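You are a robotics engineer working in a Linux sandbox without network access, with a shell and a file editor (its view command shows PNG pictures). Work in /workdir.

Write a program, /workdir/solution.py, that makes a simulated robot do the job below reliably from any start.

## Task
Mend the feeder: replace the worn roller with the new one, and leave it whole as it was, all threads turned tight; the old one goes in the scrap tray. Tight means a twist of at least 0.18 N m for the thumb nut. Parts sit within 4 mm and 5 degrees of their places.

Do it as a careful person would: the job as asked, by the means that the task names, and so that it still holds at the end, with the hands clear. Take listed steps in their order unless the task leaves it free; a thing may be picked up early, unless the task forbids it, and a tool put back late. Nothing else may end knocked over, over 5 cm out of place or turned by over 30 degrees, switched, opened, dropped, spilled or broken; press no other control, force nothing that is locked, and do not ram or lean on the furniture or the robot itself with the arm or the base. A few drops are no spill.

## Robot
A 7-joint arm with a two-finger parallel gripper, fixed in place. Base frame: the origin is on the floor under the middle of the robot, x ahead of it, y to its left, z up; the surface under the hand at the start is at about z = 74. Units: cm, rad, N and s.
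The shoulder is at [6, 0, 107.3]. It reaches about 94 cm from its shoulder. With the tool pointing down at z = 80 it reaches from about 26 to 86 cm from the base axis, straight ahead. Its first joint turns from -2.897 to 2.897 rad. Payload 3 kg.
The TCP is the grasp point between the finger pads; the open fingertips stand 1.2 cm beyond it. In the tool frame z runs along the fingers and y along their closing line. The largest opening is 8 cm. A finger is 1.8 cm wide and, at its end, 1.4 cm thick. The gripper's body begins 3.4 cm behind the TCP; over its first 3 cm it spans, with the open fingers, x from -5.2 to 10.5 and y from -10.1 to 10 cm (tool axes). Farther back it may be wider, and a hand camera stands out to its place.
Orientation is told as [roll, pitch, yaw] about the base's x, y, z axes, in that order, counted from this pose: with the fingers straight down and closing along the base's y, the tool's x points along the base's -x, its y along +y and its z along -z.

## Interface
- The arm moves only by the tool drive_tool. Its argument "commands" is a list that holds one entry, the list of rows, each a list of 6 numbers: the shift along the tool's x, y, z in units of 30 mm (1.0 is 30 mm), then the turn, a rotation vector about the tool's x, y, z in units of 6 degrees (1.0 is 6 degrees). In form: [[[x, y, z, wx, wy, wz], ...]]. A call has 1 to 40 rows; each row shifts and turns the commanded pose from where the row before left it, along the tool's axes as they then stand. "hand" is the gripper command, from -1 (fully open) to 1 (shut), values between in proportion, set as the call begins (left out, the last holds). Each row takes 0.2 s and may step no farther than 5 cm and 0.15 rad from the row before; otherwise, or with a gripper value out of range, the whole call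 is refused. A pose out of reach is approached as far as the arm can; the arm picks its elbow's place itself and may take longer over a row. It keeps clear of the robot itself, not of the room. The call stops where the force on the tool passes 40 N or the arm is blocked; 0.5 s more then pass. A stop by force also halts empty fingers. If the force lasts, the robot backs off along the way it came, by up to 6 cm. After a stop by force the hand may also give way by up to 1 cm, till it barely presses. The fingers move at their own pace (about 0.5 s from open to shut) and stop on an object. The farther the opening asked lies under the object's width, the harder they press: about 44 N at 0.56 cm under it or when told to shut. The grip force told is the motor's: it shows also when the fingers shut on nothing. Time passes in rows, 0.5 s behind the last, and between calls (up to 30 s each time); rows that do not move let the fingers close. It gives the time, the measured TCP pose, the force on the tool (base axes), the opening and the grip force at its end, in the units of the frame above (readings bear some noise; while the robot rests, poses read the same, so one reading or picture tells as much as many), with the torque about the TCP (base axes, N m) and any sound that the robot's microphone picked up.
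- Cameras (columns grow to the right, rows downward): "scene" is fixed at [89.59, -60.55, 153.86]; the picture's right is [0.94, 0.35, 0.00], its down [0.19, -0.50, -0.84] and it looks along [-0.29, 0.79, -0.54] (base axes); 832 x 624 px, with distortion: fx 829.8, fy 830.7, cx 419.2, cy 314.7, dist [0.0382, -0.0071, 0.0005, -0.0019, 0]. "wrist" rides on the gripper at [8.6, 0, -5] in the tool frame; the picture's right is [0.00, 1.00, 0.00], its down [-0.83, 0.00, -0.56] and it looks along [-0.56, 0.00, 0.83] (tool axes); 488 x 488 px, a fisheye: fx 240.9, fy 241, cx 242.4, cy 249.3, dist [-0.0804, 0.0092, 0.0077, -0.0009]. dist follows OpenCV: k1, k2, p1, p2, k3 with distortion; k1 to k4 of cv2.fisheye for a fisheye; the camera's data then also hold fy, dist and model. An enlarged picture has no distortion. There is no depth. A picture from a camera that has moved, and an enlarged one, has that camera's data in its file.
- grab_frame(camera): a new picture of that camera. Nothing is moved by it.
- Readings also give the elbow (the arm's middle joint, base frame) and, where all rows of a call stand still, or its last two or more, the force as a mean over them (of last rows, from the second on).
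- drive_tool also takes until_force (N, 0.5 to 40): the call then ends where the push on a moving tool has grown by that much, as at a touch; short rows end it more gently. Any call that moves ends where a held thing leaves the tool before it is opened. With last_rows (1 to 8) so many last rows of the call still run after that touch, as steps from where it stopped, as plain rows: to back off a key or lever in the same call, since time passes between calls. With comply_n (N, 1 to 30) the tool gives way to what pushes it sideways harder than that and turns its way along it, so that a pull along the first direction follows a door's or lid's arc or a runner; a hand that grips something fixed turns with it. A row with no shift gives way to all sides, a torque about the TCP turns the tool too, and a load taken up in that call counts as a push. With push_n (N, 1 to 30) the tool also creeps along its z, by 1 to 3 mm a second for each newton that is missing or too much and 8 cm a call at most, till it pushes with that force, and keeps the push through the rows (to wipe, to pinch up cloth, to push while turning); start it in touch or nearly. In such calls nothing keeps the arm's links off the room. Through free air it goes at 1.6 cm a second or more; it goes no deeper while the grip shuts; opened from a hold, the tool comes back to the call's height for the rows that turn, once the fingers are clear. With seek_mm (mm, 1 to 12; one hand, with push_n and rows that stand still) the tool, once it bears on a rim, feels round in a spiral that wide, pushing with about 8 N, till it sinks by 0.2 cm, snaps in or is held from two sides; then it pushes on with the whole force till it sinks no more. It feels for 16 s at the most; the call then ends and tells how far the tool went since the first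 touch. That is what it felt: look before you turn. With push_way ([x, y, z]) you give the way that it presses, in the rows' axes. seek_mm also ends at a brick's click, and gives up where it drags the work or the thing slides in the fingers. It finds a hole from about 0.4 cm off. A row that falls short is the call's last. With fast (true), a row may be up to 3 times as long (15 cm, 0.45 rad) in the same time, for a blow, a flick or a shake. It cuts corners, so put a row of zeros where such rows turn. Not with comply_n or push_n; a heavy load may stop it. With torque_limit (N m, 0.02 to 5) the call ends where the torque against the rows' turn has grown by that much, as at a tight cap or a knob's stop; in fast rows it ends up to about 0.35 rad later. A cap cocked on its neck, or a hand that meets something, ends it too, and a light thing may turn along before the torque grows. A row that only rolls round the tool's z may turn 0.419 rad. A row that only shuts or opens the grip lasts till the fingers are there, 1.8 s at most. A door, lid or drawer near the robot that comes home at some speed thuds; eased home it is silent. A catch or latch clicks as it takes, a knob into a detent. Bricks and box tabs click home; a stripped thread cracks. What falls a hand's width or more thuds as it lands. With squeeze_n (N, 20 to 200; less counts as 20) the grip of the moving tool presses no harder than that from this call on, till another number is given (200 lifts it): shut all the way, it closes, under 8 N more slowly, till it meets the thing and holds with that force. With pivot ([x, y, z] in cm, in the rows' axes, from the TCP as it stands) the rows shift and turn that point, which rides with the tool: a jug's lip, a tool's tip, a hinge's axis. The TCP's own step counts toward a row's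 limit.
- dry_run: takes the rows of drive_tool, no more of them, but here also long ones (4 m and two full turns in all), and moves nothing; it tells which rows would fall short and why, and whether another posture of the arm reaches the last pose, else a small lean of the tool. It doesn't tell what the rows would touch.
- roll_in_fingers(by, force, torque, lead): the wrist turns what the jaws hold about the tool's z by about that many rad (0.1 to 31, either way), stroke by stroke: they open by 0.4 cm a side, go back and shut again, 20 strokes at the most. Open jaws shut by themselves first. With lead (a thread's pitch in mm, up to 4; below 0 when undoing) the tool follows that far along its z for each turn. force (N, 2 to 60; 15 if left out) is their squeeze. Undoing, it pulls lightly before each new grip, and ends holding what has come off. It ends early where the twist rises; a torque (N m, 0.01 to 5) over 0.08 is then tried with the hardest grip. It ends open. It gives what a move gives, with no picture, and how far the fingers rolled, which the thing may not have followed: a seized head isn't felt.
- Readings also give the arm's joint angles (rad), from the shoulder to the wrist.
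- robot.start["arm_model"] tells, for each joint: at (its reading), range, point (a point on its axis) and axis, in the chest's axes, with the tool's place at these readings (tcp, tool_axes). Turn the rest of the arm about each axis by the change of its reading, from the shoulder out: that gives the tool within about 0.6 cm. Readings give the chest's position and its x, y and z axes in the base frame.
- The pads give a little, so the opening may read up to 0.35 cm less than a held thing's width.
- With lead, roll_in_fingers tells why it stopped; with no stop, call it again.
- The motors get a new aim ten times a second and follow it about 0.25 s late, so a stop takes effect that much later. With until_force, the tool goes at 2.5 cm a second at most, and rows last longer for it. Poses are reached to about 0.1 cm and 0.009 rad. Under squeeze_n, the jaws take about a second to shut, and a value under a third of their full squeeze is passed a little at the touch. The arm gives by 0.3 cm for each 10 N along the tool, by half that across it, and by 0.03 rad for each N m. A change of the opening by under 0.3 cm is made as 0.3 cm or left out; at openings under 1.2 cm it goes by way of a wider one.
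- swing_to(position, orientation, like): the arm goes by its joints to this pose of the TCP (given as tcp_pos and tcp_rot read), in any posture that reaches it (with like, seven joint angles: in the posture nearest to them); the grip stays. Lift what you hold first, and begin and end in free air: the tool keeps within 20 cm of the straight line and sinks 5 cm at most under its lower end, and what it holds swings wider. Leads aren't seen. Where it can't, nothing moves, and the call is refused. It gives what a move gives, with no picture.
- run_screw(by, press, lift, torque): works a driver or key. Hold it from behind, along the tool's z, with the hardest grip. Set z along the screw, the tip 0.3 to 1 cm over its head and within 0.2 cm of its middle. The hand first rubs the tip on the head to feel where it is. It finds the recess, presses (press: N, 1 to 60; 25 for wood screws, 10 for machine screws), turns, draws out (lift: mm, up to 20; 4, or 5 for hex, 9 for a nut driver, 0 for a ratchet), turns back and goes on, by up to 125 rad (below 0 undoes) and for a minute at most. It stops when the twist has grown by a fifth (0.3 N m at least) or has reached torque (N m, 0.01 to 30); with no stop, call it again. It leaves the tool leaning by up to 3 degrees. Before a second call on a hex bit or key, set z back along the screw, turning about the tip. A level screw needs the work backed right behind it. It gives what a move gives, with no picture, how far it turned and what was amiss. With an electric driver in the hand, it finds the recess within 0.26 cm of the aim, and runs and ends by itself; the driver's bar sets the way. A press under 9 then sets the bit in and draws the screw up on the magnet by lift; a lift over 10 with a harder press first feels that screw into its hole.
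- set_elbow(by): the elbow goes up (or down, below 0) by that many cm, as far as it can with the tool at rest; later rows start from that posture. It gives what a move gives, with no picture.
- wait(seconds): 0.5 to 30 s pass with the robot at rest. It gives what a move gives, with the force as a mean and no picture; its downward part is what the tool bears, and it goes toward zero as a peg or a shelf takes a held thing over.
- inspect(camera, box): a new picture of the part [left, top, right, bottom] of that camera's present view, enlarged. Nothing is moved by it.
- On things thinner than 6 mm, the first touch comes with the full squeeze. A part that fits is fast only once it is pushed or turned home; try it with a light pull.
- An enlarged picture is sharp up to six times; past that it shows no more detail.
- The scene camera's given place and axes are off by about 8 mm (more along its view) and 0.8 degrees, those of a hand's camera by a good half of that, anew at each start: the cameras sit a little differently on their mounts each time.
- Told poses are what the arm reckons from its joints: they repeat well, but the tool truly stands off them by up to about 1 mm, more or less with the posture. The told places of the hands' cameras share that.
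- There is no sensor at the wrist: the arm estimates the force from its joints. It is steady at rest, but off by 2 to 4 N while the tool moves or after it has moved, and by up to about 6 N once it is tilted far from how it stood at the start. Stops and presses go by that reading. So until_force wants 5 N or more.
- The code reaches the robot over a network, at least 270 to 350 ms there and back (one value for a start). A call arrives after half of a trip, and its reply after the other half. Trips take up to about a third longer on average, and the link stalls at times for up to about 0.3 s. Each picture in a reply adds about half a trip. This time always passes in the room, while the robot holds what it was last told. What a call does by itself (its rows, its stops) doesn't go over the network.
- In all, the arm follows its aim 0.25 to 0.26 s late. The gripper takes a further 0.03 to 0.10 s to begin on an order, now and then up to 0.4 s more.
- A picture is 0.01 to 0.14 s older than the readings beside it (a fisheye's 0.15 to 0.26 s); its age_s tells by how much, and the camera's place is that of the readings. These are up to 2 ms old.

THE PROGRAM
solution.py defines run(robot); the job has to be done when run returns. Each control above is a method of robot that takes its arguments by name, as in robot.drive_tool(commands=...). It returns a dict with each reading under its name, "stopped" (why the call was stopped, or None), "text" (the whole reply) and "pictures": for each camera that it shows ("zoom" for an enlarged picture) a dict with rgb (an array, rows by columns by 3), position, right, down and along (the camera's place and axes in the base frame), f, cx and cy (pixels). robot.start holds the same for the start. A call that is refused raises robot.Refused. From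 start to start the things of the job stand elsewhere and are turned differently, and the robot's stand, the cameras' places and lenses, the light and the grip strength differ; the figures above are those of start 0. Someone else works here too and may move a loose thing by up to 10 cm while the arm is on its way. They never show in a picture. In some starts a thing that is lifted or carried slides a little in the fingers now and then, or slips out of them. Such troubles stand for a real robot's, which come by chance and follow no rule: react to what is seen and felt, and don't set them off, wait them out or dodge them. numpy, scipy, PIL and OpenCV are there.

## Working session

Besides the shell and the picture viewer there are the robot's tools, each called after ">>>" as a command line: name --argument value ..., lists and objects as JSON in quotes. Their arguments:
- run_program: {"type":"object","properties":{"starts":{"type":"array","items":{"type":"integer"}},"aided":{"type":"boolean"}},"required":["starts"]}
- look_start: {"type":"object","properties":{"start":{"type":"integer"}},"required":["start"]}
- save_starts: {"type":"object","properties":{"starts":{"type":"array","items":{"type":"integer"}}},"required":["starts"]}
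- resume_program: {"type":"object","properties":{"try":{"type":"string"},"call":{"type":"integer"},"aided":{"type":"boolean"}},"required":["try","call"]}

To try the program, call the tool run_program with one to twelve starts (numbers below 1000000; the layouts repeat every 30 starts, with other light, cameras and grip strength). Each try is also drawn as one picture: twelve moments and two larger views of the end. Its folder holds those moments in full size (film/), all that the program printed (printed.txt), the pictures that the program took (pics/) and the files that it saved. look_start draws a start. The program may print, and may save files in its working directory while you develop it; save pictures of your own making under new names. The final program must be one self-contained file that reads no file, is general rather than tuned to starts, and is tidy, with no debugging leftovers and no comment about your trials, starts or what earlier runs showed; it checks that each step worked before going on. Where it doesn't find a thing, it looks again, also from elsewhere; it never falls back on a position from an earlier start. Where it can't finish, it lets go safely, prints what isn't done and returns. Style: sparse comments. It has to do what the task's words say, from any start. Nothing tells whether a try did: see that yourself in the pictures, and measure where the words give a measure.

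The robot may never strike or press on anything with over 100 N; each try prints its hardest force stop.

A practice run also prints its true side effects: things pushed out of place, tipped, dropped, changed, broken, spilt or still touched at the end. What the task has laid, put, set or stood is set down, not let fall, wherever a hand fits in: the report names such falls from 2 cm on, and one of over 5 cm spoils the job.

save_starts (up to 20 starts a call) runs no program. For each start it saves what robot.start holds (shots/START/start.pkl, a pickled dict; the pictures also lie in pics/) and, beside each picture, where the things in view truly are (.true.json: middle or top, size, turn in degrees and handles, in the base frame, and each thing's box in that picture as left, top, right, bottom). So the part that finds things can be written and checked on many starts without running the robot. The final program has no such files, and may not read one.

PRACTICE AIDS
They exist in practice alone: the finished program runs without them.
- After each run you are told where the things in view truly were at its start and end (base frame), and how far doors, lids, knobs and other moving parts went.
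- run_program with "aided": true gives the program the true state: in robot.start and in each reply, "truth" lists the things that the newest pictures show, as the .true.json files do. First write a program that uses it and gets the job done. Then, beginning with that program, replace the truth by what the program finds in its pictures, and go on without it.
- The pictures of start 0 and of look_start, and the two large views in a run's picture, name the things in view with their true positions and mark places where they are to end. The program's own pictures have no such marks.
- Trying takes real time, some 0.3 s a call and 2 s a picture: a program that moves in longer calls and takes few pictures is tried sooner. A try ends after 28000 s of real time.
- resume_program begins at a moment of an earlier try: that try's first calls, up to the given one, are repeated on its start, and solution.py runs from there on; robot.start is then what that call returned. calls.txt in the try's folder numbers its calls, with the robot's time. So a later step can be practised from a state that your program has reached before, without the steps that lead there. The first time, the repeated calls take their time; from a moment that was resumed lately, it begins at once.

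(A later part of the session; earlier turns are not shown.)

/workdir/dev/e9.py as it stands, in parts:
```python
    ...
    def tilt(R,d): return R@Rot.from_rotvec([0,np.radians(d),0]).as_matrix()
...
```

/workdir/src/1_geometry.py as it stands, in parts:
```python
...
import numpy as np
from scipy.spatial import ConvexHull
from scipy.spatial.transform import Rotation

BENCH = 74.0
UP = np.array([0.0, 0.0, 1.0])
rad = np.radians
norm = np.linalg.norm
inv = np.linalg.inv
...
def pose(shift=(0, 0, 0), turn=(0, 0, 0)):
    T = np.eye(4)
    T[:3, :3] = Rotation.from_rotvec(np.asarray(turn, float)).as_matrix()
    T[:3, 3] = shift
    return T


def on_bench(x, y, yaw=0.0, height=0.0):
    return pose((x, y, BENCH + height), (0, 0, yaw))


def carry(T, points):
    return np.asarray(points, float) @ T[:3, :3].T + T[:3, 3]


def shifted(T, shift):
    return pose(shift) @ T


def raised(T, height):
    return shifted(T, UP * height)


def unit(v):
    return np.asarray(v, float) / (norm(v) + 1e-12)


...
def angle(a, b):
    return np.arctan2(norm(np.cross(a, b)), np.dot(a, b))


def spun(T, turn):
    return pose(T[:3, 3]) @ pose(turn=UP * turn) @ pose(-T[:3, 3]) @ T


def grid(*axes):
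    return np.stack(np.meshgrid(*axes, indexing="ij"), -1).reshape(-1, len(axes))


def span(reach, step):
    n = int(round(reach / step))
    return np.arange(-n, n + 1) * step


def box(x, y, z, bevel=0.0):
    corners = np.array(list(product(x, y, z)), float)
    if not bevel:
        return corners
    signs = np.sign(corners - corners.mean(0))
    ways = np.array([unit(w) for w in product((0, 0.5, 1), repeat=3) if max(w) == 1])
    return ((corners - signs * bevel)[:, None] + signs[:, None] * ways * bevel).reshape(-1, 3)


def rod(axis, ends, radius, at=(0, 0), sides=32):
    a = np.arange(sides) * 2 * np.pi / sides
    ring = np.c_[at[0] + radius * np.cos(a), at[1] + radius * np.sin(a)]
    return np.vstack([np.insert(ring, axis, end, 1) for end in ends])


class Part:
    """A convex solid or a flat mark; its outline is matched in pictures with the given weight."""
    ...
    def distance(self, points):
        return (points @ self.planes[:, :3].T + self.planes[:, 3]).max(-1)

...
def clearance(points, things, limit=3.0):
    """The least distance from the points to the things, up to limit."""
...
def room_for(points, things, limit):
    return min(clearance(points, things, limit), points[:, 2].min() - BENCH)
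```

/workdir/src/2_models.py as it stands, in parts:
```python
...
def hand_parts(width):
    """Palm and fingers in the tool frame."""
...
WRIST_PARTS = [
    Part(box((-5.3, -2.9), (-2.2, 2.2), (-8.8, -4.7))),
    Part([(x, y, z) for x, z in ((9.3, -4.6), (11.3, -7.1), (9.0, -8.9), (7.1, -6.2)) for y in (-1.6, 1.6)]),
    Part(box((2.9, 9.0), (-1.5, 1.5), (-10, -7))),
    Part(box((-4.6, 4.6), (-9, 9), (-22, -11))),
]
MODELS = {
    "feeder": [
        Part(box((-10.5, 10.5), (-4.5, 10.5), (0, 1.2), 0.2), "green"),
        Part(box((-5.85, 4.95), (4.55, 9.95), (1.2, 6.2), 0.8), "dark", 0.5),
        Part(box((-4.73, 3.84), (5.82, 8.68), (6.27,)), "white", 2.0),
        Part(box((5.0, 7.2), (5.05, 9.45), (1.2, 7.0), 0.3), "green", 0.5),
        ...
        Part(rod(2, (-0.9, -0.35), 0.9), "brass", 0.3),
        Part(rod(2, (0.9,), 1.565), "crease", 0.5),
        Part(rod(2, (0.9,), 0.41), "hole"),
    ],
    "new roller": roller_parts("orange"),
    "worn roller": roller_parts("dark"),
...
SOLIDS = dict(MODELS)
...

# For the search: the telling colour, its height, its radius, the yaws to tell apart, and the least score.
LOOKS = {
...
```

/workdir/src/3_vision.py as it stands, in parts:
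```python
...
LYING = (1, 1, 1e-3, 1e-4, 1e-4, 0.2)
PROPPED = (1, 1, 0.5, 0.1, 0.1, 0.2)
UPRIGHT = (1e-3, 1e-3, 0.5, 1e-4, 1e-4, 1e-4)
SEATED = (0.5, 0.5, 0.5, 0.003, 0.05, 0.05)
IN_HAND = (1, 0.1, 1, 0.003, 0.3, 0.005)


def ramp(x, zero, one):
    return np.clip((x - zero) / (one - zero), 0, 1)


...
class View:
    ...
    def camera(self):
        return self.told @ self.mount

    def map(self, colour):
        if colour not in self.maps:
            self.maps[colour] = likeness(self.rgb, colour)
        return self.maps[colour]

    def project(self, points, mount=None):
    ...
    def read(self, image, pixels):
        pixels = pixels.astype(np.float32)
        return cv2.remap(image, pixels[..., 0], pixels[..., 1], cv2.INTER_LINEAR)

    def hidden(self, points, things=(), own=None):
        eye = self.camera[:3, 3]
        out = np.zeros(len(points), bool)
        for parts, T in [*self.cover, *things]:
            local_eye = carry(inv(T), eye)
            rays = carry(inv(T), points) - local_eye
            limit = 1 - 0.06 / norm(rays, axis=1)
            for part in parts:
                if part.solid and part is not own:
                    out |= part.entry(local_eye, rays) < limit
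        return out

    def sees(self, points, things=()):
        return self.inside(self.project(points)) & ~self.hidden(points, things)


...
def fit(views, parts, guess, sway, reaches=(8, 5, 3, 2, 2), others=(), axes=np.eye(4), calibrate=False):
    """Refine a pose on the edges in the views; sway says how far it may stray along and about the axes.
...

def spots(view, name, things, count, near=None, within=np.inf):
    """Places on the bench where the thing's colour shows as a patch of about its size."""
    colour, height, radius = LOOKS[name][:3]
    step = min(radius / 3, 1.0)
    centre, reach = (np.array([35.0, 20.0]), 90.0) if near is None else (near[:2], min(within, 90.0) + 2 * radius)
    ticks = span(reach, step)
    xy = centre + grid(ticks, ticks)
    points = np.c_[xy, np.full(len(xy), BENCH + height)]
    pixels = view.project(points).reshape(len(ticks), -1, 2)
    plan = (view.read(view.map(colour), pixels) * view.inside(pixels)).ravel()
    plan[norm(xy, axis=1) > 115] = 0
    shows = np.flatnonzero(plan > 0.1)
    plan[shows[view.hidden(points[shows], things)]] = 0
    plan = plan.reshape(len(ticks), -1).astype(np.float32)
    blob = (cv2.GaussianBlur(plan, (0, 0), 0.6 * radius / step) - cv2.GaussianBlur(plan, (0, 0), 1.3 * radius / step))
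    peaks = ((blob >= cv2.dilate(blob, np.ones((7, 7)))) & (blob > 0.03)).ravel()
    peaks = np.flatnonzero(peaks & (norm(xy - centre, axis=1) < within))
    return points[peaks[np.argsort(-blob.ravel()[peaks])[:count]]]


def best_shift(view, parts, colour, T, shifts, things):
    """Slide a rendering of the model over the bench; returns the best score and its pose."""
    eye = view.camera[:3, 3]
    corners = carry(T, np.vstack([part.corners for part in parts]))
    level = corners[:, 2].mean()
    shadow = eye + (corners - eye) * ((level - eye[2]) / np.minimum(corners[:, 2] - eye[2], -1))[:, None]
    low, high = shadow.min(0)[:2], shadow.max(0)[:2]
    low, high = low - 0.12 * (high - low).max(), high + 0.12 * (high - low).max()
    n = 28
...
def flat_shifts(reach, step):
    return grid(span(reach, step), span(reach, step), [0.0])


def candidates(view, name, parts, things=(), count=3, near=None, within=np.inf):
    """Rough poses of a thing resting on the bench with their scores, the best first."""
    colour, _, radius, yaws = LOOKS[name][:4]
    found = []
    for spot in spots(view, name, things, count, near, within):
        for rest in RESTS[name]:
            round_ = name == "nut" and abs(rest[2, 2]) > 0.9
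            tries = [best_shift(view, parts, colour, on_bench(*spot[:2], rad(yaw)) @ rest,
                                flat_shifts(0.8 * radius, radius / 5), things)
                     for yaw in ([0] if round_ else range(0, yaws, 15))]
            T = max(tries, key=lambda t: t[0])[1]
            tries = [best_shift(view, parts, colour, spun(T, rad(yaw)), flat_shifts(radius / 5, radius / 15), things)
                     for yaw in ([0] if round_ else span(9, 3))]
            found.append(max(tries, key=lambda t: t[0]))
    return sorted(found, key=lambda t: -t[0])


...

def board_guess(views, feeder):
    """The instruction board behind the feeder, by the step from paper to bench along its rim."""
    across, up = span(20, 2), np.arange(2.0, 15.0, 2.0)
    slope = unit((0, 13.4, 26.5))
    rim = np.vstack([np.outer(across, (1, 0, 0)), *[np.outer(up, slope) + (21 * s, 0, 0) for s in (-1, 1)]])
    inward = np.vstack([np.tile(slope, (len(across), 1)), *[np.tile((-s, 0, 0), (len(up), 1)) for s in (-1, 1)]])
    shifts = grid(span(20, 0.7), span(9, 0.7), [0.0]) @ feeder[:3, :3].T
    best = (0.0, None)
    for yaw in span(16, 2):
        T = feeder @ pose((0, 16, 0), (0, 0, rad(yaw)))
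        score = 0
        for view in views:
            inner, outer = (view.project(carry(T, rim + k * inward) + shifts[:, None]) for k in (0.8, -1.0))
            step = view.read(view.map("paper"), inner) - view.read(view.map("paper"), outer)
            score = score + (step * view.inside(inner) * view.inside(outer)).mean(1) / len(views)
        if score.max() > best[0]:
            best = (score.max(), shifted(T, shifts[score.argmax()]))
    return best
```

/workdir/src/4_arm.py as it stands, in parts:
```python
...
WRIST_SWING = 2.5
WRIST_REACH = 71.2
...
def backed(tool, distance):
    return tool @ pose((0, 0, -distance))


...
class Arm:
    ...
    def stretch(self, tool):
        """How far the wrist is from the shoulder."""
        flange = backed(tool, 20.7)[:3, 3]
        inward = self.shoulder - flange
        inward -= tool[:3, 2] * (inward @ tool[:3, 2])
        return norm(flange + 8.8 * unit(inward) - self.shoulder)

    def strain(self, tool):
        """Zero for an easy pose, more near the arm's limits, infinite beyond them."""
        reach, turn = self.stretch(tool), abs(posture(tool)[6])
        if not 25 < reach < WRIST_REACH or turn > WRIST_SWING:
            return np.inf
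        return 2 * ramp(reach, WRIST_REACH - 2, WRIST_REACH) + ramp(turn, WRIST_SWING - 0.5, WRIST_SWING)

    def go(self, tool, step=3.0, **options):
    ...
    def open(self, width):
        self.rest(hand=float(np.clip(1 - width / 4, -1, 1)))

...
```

```bash
cd /workdir; cp -r src dev/src_v1; python3 - <<'EOF'
p='src/1_geometry.py'; s=open(p).read()
s=s.replace('''from scipy.spatial import ConvexHull
''','''from scipy import ndimage
from scipy.spatial import ConvexHull
''')
s=s.replace('''def spun(T, turn):''','''def tilt(T):
    return angle(T[:3, 2], UP)


def spun(T, turn):''')
s=s.replace('''def box(x, y, z''','''def cube(reach, step):
    return grid(*[span(reach, step)] * 3)


def box(x, y, z''')
open(p,'w').write(s)

p='src/2_models.py'; s=open(p).read()
s=s.replace('''        Part(rod(2, (0.9,), 1.565), "crease", 0.5),
        Part(rod(2, (0.9,), 0.41), "hole"),
''','''        Part(rod(2, (0.9,), 1.565), "crease", 0.5),
        Part(rod(2, (-0.9,), 0.905), "crease", 0.3),
        *[Part(rod(2, (z,), 0.41), "hole") for z in (-0.9, 0.9)],
''')
a=s.index("# For the search:")
s=s[:a]+'''# For the search: the telling colour and the radius of its patch.
LOOKS = {
    "feeder": ("green", 9.0),
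    "tray": ("red", 8.0),
    "cradle": ("wood", 5.0),
    "bar": ("dark", 1.8),
    "nut": ("brass", 1.4),
    "new roller": ("orange", 2.4),
    "worn roller": ("dark", 2.4),
}

# For things that stay upright: the height of that patch, the yaws to tell apart, and the least score.
STANDING = {"feeder": (2.0, 360, 0.6), "tray": (2.0, 180, 0.6), "cradle": (0.8, 180, 0.82)}


@lru_cache(None)
def thing_skin(name):
    return np.vstack([part.skin(0.8) for part in MODELS[name] if part.solid])


'''
open(p,'w').write(s)

p='src/3_vision.py'; s=open(p).read()
s=s.replace('''PROPPED = (1, 1, 0.5, 0.1, 0.1, 0.2)
''','''FREE = (1, 1, 1, 0.3, 0.3, 0.3)
''').replace('''UPRIGHT = (1e-3, 1e-3, 0.5, 1e-4, 1e-4, 1e-4)
SEATED = (0.5, 0.5, 0.5, 0.003, 0.05, 0.05)
''','''ON_STUD = (1e-3, 1e-3, 0.5, 1e-4, 1e-4, 1e-4)
''')
s=s.replace('''    def hidden(self, points, things=(), own=None):''','''    def shows(self, colour, points):
        pixels = self.project(points)
        inside = self.inside(pixels)
        column, row = (np.rint(pixels).astype(int) * inside[:, None]).T
        return np.where(inside, self.map(colour)[row, column], np.nan)

    def hidden(self, points, things=(), own=None):''')
a=s.index("def spots("); b=s.index("def best_shift")
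s=s[:a]+'''def peaks(field, radius, count):
    """Flat indices of the strongest patches of about that radius, in cells."""
    blob = ndimage.gaussian_filter(field, 0.6 * radius) - ndimage.gaussian_filter(field, 1.3 * radius)
    found = np.flatnonzero((blob >= ndimage.maximum_filter(blob, 7)) & (blob > 0.03))
    return found[np.argsort(-blob.ravel()[found])[:count]]


def spots(view, name, things, count):
    """Places on the bench where an upright thing's colour shows as a patch of about its size."""
    colour, radius = LOOKS[name]
    ticks = span(90, 1.0)
    points = grid(ticks, ticks, [BENCH + STANDING[name][0]]) + (35, 20, 0)
    plan = np.nan_to_num(view.shows(colour, points)) * (norm(points[:, :2], axis=1) < 115)
    lit = np.flatnonzero(plan > 0.1)
    plan[lit[view.hidden(points[lit], things)]] = 0
    return points[peaks(plan.reshape(len(ticks), -1), radius, count)]


'''+s[b:]
a=s.index("def candidates("); b=s.index("def board_guess")
s=s[:a]+'''def candidates(view, name, parts, things=(), count=4):
    """Rough poses of an upright thing, the likeliest first."""
    (colour, radius), (_, yaws, least) = LOOKS[name], STANDING[name]
    found = []
    for spot in spots(view, name, things, count):
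        T = max((best_shift(view, parts, colour, on_bench(*spot[:2], rad(yaw)), flat_shifts(0.8 * radius, radius / 5),
                            things) for yaw in range(0, yaws, 15)), key=first)[1]
        found.append(max((best_shift(view, parts, colour, spun(T, rad(yaw)), flat_shifts(radius / 5, radius / 15),
                                     things) for yaw in span(9, 3)), key=first))
    return [T for score, T in sorted(found, key=first, reverse=True) if score > least]


def resemblance(view, name, T, things):
    return best_shift(view, MODELS[name], LOOKS[name][0], T, np.zeros((1, 3)), things)[0]


def shown(view, name, T, things):
    return view.sees(carry(T, thing_skin(name)[::3]), things).mean()


def agreement(views, colour, points, things):
    """How well the views agree that each point has the colour, leaving out what known things hide or explain."""
    values = np.array([view.shows(colour, points) for view in views])
    lit = np.flatnonzero((values > 0.3).sum(0) >= 2)
    values = values[:, lit]
    alike = [([part for part in parts if part.colour == colour], T) for parts, T in things]
    for view, row in zip(views, values):
        beyond = 3 * points[lit] - 2 * view.camera[:3, 3]
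        row[view.hidden(points[lit], things) | view.hidden(beyond, alike)] = np.nan
    count = np.isfinite(values).sum(0)
    field = np.zeros(len(points))
    field[lit] = (count >= 2) * (np.nansum(values, 0) / np.maximum(count, 1)) ** 2
    return field


def suspects(views, name, feeder, things, count):
    """Points on and around the feeder where a part may lie."""
    colour, radius = LOOKS[name]
    ticks = [span(50, 0.7), span(40, 0.7) - 5, np.arange(-3.0, 14.0, 0.7)]
    points = carry(feeder, grid(*ticks))
    field = np.zeros(len(points))
    near = (points[:, 2] > BENCH) & (norm(points[:, :2], axis=1) < 105)
    field[near] = agreement(views, colour, points[near], things)
    return points[peaks(field.reshape([len(t) for t in ticks]), radius / 0.7, count)]


def attitudes(views, name, point, things, count=5):
    """Poses near the point at which the part's telling colour fills the shape that the views agree on."""
    colour, step, reach = LOOKS[name][0], 0.3, 7.5
    core = next(part for part in MODELS[name] if part.colour == colour)
    points = point + cube(reach, step)
    field = agreement(views, colour, points, things) - (points[:, 2] < BENCH - 0.2)
    size = len(span(reach, step))
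    strides = np.array([size * size, size, 1])
    probes = cube(4.5, 0.45)
    depth = core.distance(probes + core.middle)
    weights = (depth < -0.1) / (depth < -0.1).sum() - 0.5 * (abs(depth - 0.6) < 0.25) / (abs(depth - 0.6) < 0.25).sum()
    probes, weights = probes[weights != 0], weights[weights != 0]
    shifts = cube(1.8, step)
    centres = len(points) // 2 + np.rint(shifts / step).astype(int) @ strides
    axis = 2 if name == "nut" else 0
    found = []
    for rise in rad(np.arange(0, 91, 15)):
        for yaw in np.linspace(0, 2 * np.pi, int(24 * np.cos(rise)) + 1, endpoint=False):
            turn = pose(turn=UP * yaw) @ pose(turn=(0, np.pi / 2 - rise if axis else -rise, 0))
            scores = field[centres[:, None] + np.rint(carry(turn, probes) / step).astype(int) @ strides] @ weights
            found.append((scores.max(), shifted(turn, point + shifts[scores.argmax()])))
    kept = []
    for _, T in sorted(found, key=first, reverse=True):
        if len(kept) < count and all(abs(T[:3, axis] @ other[:3, axis]) < 0.94 for other in kept):
            kept.append(T)
    twins = {"bar": [(roll, 0, 0) for roll in rad(np.arange(0, 360, 30))], "nut": [(0, 0, 0), (np.pi, 0, 0)]}
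    return [T @ pose(turn=twin) @ pose(-core.middle) for T in kept for twin in twins.get(name, [(0, 0, 0), np.pi * UP])]


def locate(views, name, point, things, guesses=()):
    """The pose of a part that lies near the point in any way, or None."""
    skin = thing_skin(name)
    best, found = 0.0, None
    for guess in [*guesses, *attitudes(views, name, point, things)]:
        if room_for(carry(guess, skin), things, 1.0) < -1.5:
            continue
        T, share = fit(views, MODELS[name], guess, FREE, (12, 8, 5, 3, 2, 2), things)
        alike = [resemblance(view, name, T, things) for view in views if shown(view, name, T, things) > 0.5]
        if len(alike) >= 2 and np.mean(alike) > 0.55 and share > 0.3:
            score = share + np.mean(alike) - 0.5 * max(abs(room_for(carry(T, skin), things, 1.0)) - 0.15, 0)
            if score > max(best, 0.95):
                best, found = score, T
    return found


'''+s[b:]
s=s.replace('''def ramp(x, zero, one):''','''def first(pair):
    return pair[0]


def ramp(x, zero, one):''')
open(p,'w').write(s)
EOF
cat > src/5_plan.py <<'EOF'
# ---------------------------------------------------------------- grasps

Grasp = namedtuple("Grasp", "cost tool size opening")
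RELEASE = 0.7


def hold(at, yaw=0, pitch=0, rise=0.0):
    """The tool in a thing's frame; a positive pitch raises the camera."""
    return pose(at, UP * rad(yaw)) @ pose(turn=(np.pi, 0, 0)) @ backed(pose(turn=(0, rad(pitch), 0)), rise)


def with_openings(size, holds):
    openings = {min(size + room, 8.0): extra for extra, room in ((0.8, 0.7), (0.4, 1.2), (0, 2.4))}
    return [Grasp(cost + extra, tool, size, opening) for cost, tool in holds for opening, extra in openings.items()]


ROLLER_GRASPS = with_openings(4.0, [
    (abs(x) / 2 + abs(pitch - 6) / 10 + yaw / 360 + rise, hold((x, 0, 0), yaw, pitch, rise))
    for x in (0, -1.3, 1.3, -2.4, 2.4) for yaw in (0, 180) for pitch in (6, 15, 24, 32, -6, -15, -24)
    for rise in (0.3, 0.6)
]) + [Grasp(9.0, hold((0, 0, 0), yaw, 0, 1.9), 6.8, 7.8) for yaw in (90, -90)]
NUT_GRASPS = with_openings(3.1, [
    (abs(pitch) / 20, hold((0, 0, 0.3), 0, pitch, 0.2 + min(abs(np.sin(rad(pitch))), 0.5)))
    for pitch in range(-180, 180, 10)
])
BAR_GRASPS = with_openings(1.8, [
    (abs(x) + abs(pitch) / 10 + yaw / 90, hold((x, 0, 2.15 + abs(pitch) / 70), yaw, pitch))
    for x in (0, -2, 2) for yaw in (0, 180) for pitch in (0, 12, -12, 24, -24)
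]) + with_openings(7.0, [
    (5 + abs(pitch) / 30, hold((0, 0, 1.95), yaw, pitch, 0.6)) for yaw in (90, -90) for pitch in range(-120, 121, 10)
])
GRASPS = {name: sorted(grasps, key=first) for name, grasps in (
    ("nut", NUT_GRASPS), ("bar", BAR_GRASPS), ("new roller", ROLLER_GRASPS), ("worn roller", ROLLER_GRASPS))}

# How a part may be left on the bench, by its tilt in degrees; the cost is what it takes to right it afterwards.
RESTS = {
    "nut": {0: 0, 40: 3, 90: 6, 102: 7, 180: 16},
    "bar": {0: 0, 10: 2, -10: 2, 90: 8, -90: 8},
    "new roller": {0: 0},
    "worn roller": {0: 0},
}


def guises(name, T):
    """The poses that a round thing at T can as well be said to have, each with a cost."""
    if name == "bar":
        return [(0.0, T)]
    if name == "nut":
        level = T @ pose(turn=UP * np.arctan2(T[2, 1], T[2, 0]) * (abs(T[2, 2]) < 0.99))
        return [(0.0, level @ pose(turn=UP * rad(yaw))) for yaw in range(0, 360, 15)]
    level = T @ pose(turn=(np.arctan2(-T[2, 1], T[2, 2]), 0, 0))
    return [(abs(roll - 7) / 10, level @ pose(turn=(rad(roll), 0, 0)))
            for roll in (0, 7, -7, 14, -14, 20, -20, 24, -24, 28, -28, 32, -32, 42, -42)]


def stations(name, places):
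    """All guises of the costed places, as an array of costs and one of poses."""
    found = [(cost + extra, T) for cost, place in places for extra, T in guises(name, place)]
    return np.array([cost for cost, _ in found]), np.array([T for _, T in found]).reshape(-1, 4, 4)


@lru_cache(None)
def hand_skin(width):
    """Points on the hand; all but the fingers are grown by a margin."""
    palm, *fingers = hand_parts(width)
    grown = [Part(part.corners + 0.2 * np.sign(part.corners - part.middle)) for part in (palm, *WRIST_PARTS)]
    return np.vstack([part.skin(0.7) for part in fingers] + [part.skin(1.0) for part in grown])


def best_stance(arm, places, grasp, things, budget=np.inf):
    """The cheapest way to have the grasp on a thing at one of the stations: cost, tool and the thing's pose."""
    skin = hand_skin(round(grasp.opening, 1))
    costs, poses = places
    tools = poses @ grasp.tool
    lowest = (tools[:, 2, :3] @ skin[ConvexHull(skin).vertices].T).min(1) + tools[:, 2, 3]
    best = (budget, None, None)
    for k in np.argsort(costs, kind="stable"):
        if costs[k] >= best[0]:
            break
        tool = tools[k]
        if lowest[k] < BENCH + 0.08 or tool[2, 2] > -0.4:
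            continue
        cost = costs[k] + max(arm.strain(tool), arm.strain(backed(tool, 5))) + 2 * (1 + tool[2, 2])
        room = np.inf
        for at in (tool, backed(tool, 2), backed(tool, 5), raised(tool, 2), raised(tool, 5)):
            if room > 0.08 and cost < best[0]:
                room = min(room, room_for(carry(at, skin), things, 0.8))
        cost += 3 * ramp(room, 0.7, 0.08) ** 2
        if room > 0.08 and cost < best[0]:
            best = (cost, tool, poses[k])
    return best


def best_release(arm, goals, grasp, things, budget=np.inf):
    return best_stance(arm, goals, grasp._replace(opening=grasp.size + RELEASE), things, budget)


def best_grasp(arm, name, start, goals, things):
    """The grasp that best suits both the start and one of the goals, with the tool's pose for it; or None."""
    least, best = np.inf, None
    start, goals = stations(name, [(0.0, start)]), stations(name, goals)
    for grasp in GRASPS[name]:
        if grasp.cost >= least:
            break
        if clearance(hand_skin(round(grasp.opening, 1)), [(SOLIDS[name], inv(grasp.tool))], 0.2) < 0.1:
            continue
        cost, tool, _ = best_stance(arm, start, grasp, things, least - grasp.cost)
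        if tool is not None:
            rest, release, _ = best_release(arm, goals, grasp, things, least - grasp.cost - cost)
            if release is not None:
                least, best = grasp.cost + cost + rest, (grasp, tool)
    return best


EOF
python3 - <<'EOF'
p='/workdir/src/4_arm.py'; s=open(p).read()
s=s.replace('''        """Zero for an easy pose, more near the arm's limits, infinite beyond them."""''','''        """Small for an easy pose, more near the arm's limits, infinite beyond them."""''')
s=s.replace('''        return 2 * ramp(reach, WRIST_REACH - 2, WRIST_REACH) + ramp(turn, WRIST_SWING - 0.5, WRIST_SWING)
''','''        return 2 * ramp(reach, WRIST_REACH - 2, WRIST_REACH) + ramp(turn, WRIST_SWING - 0.5, WRIST_SWING) + turn / 20

    def within_reach(self, tool):
        while self.stretch(tool) > WRIST_REACH - 1:
            tool = shifted(tool, -unit(tool[:3, 3] * (1, 1, 0)))
        return tool
''')
open(p,'w').write(s)
EOF
```

```text
(no output)
```

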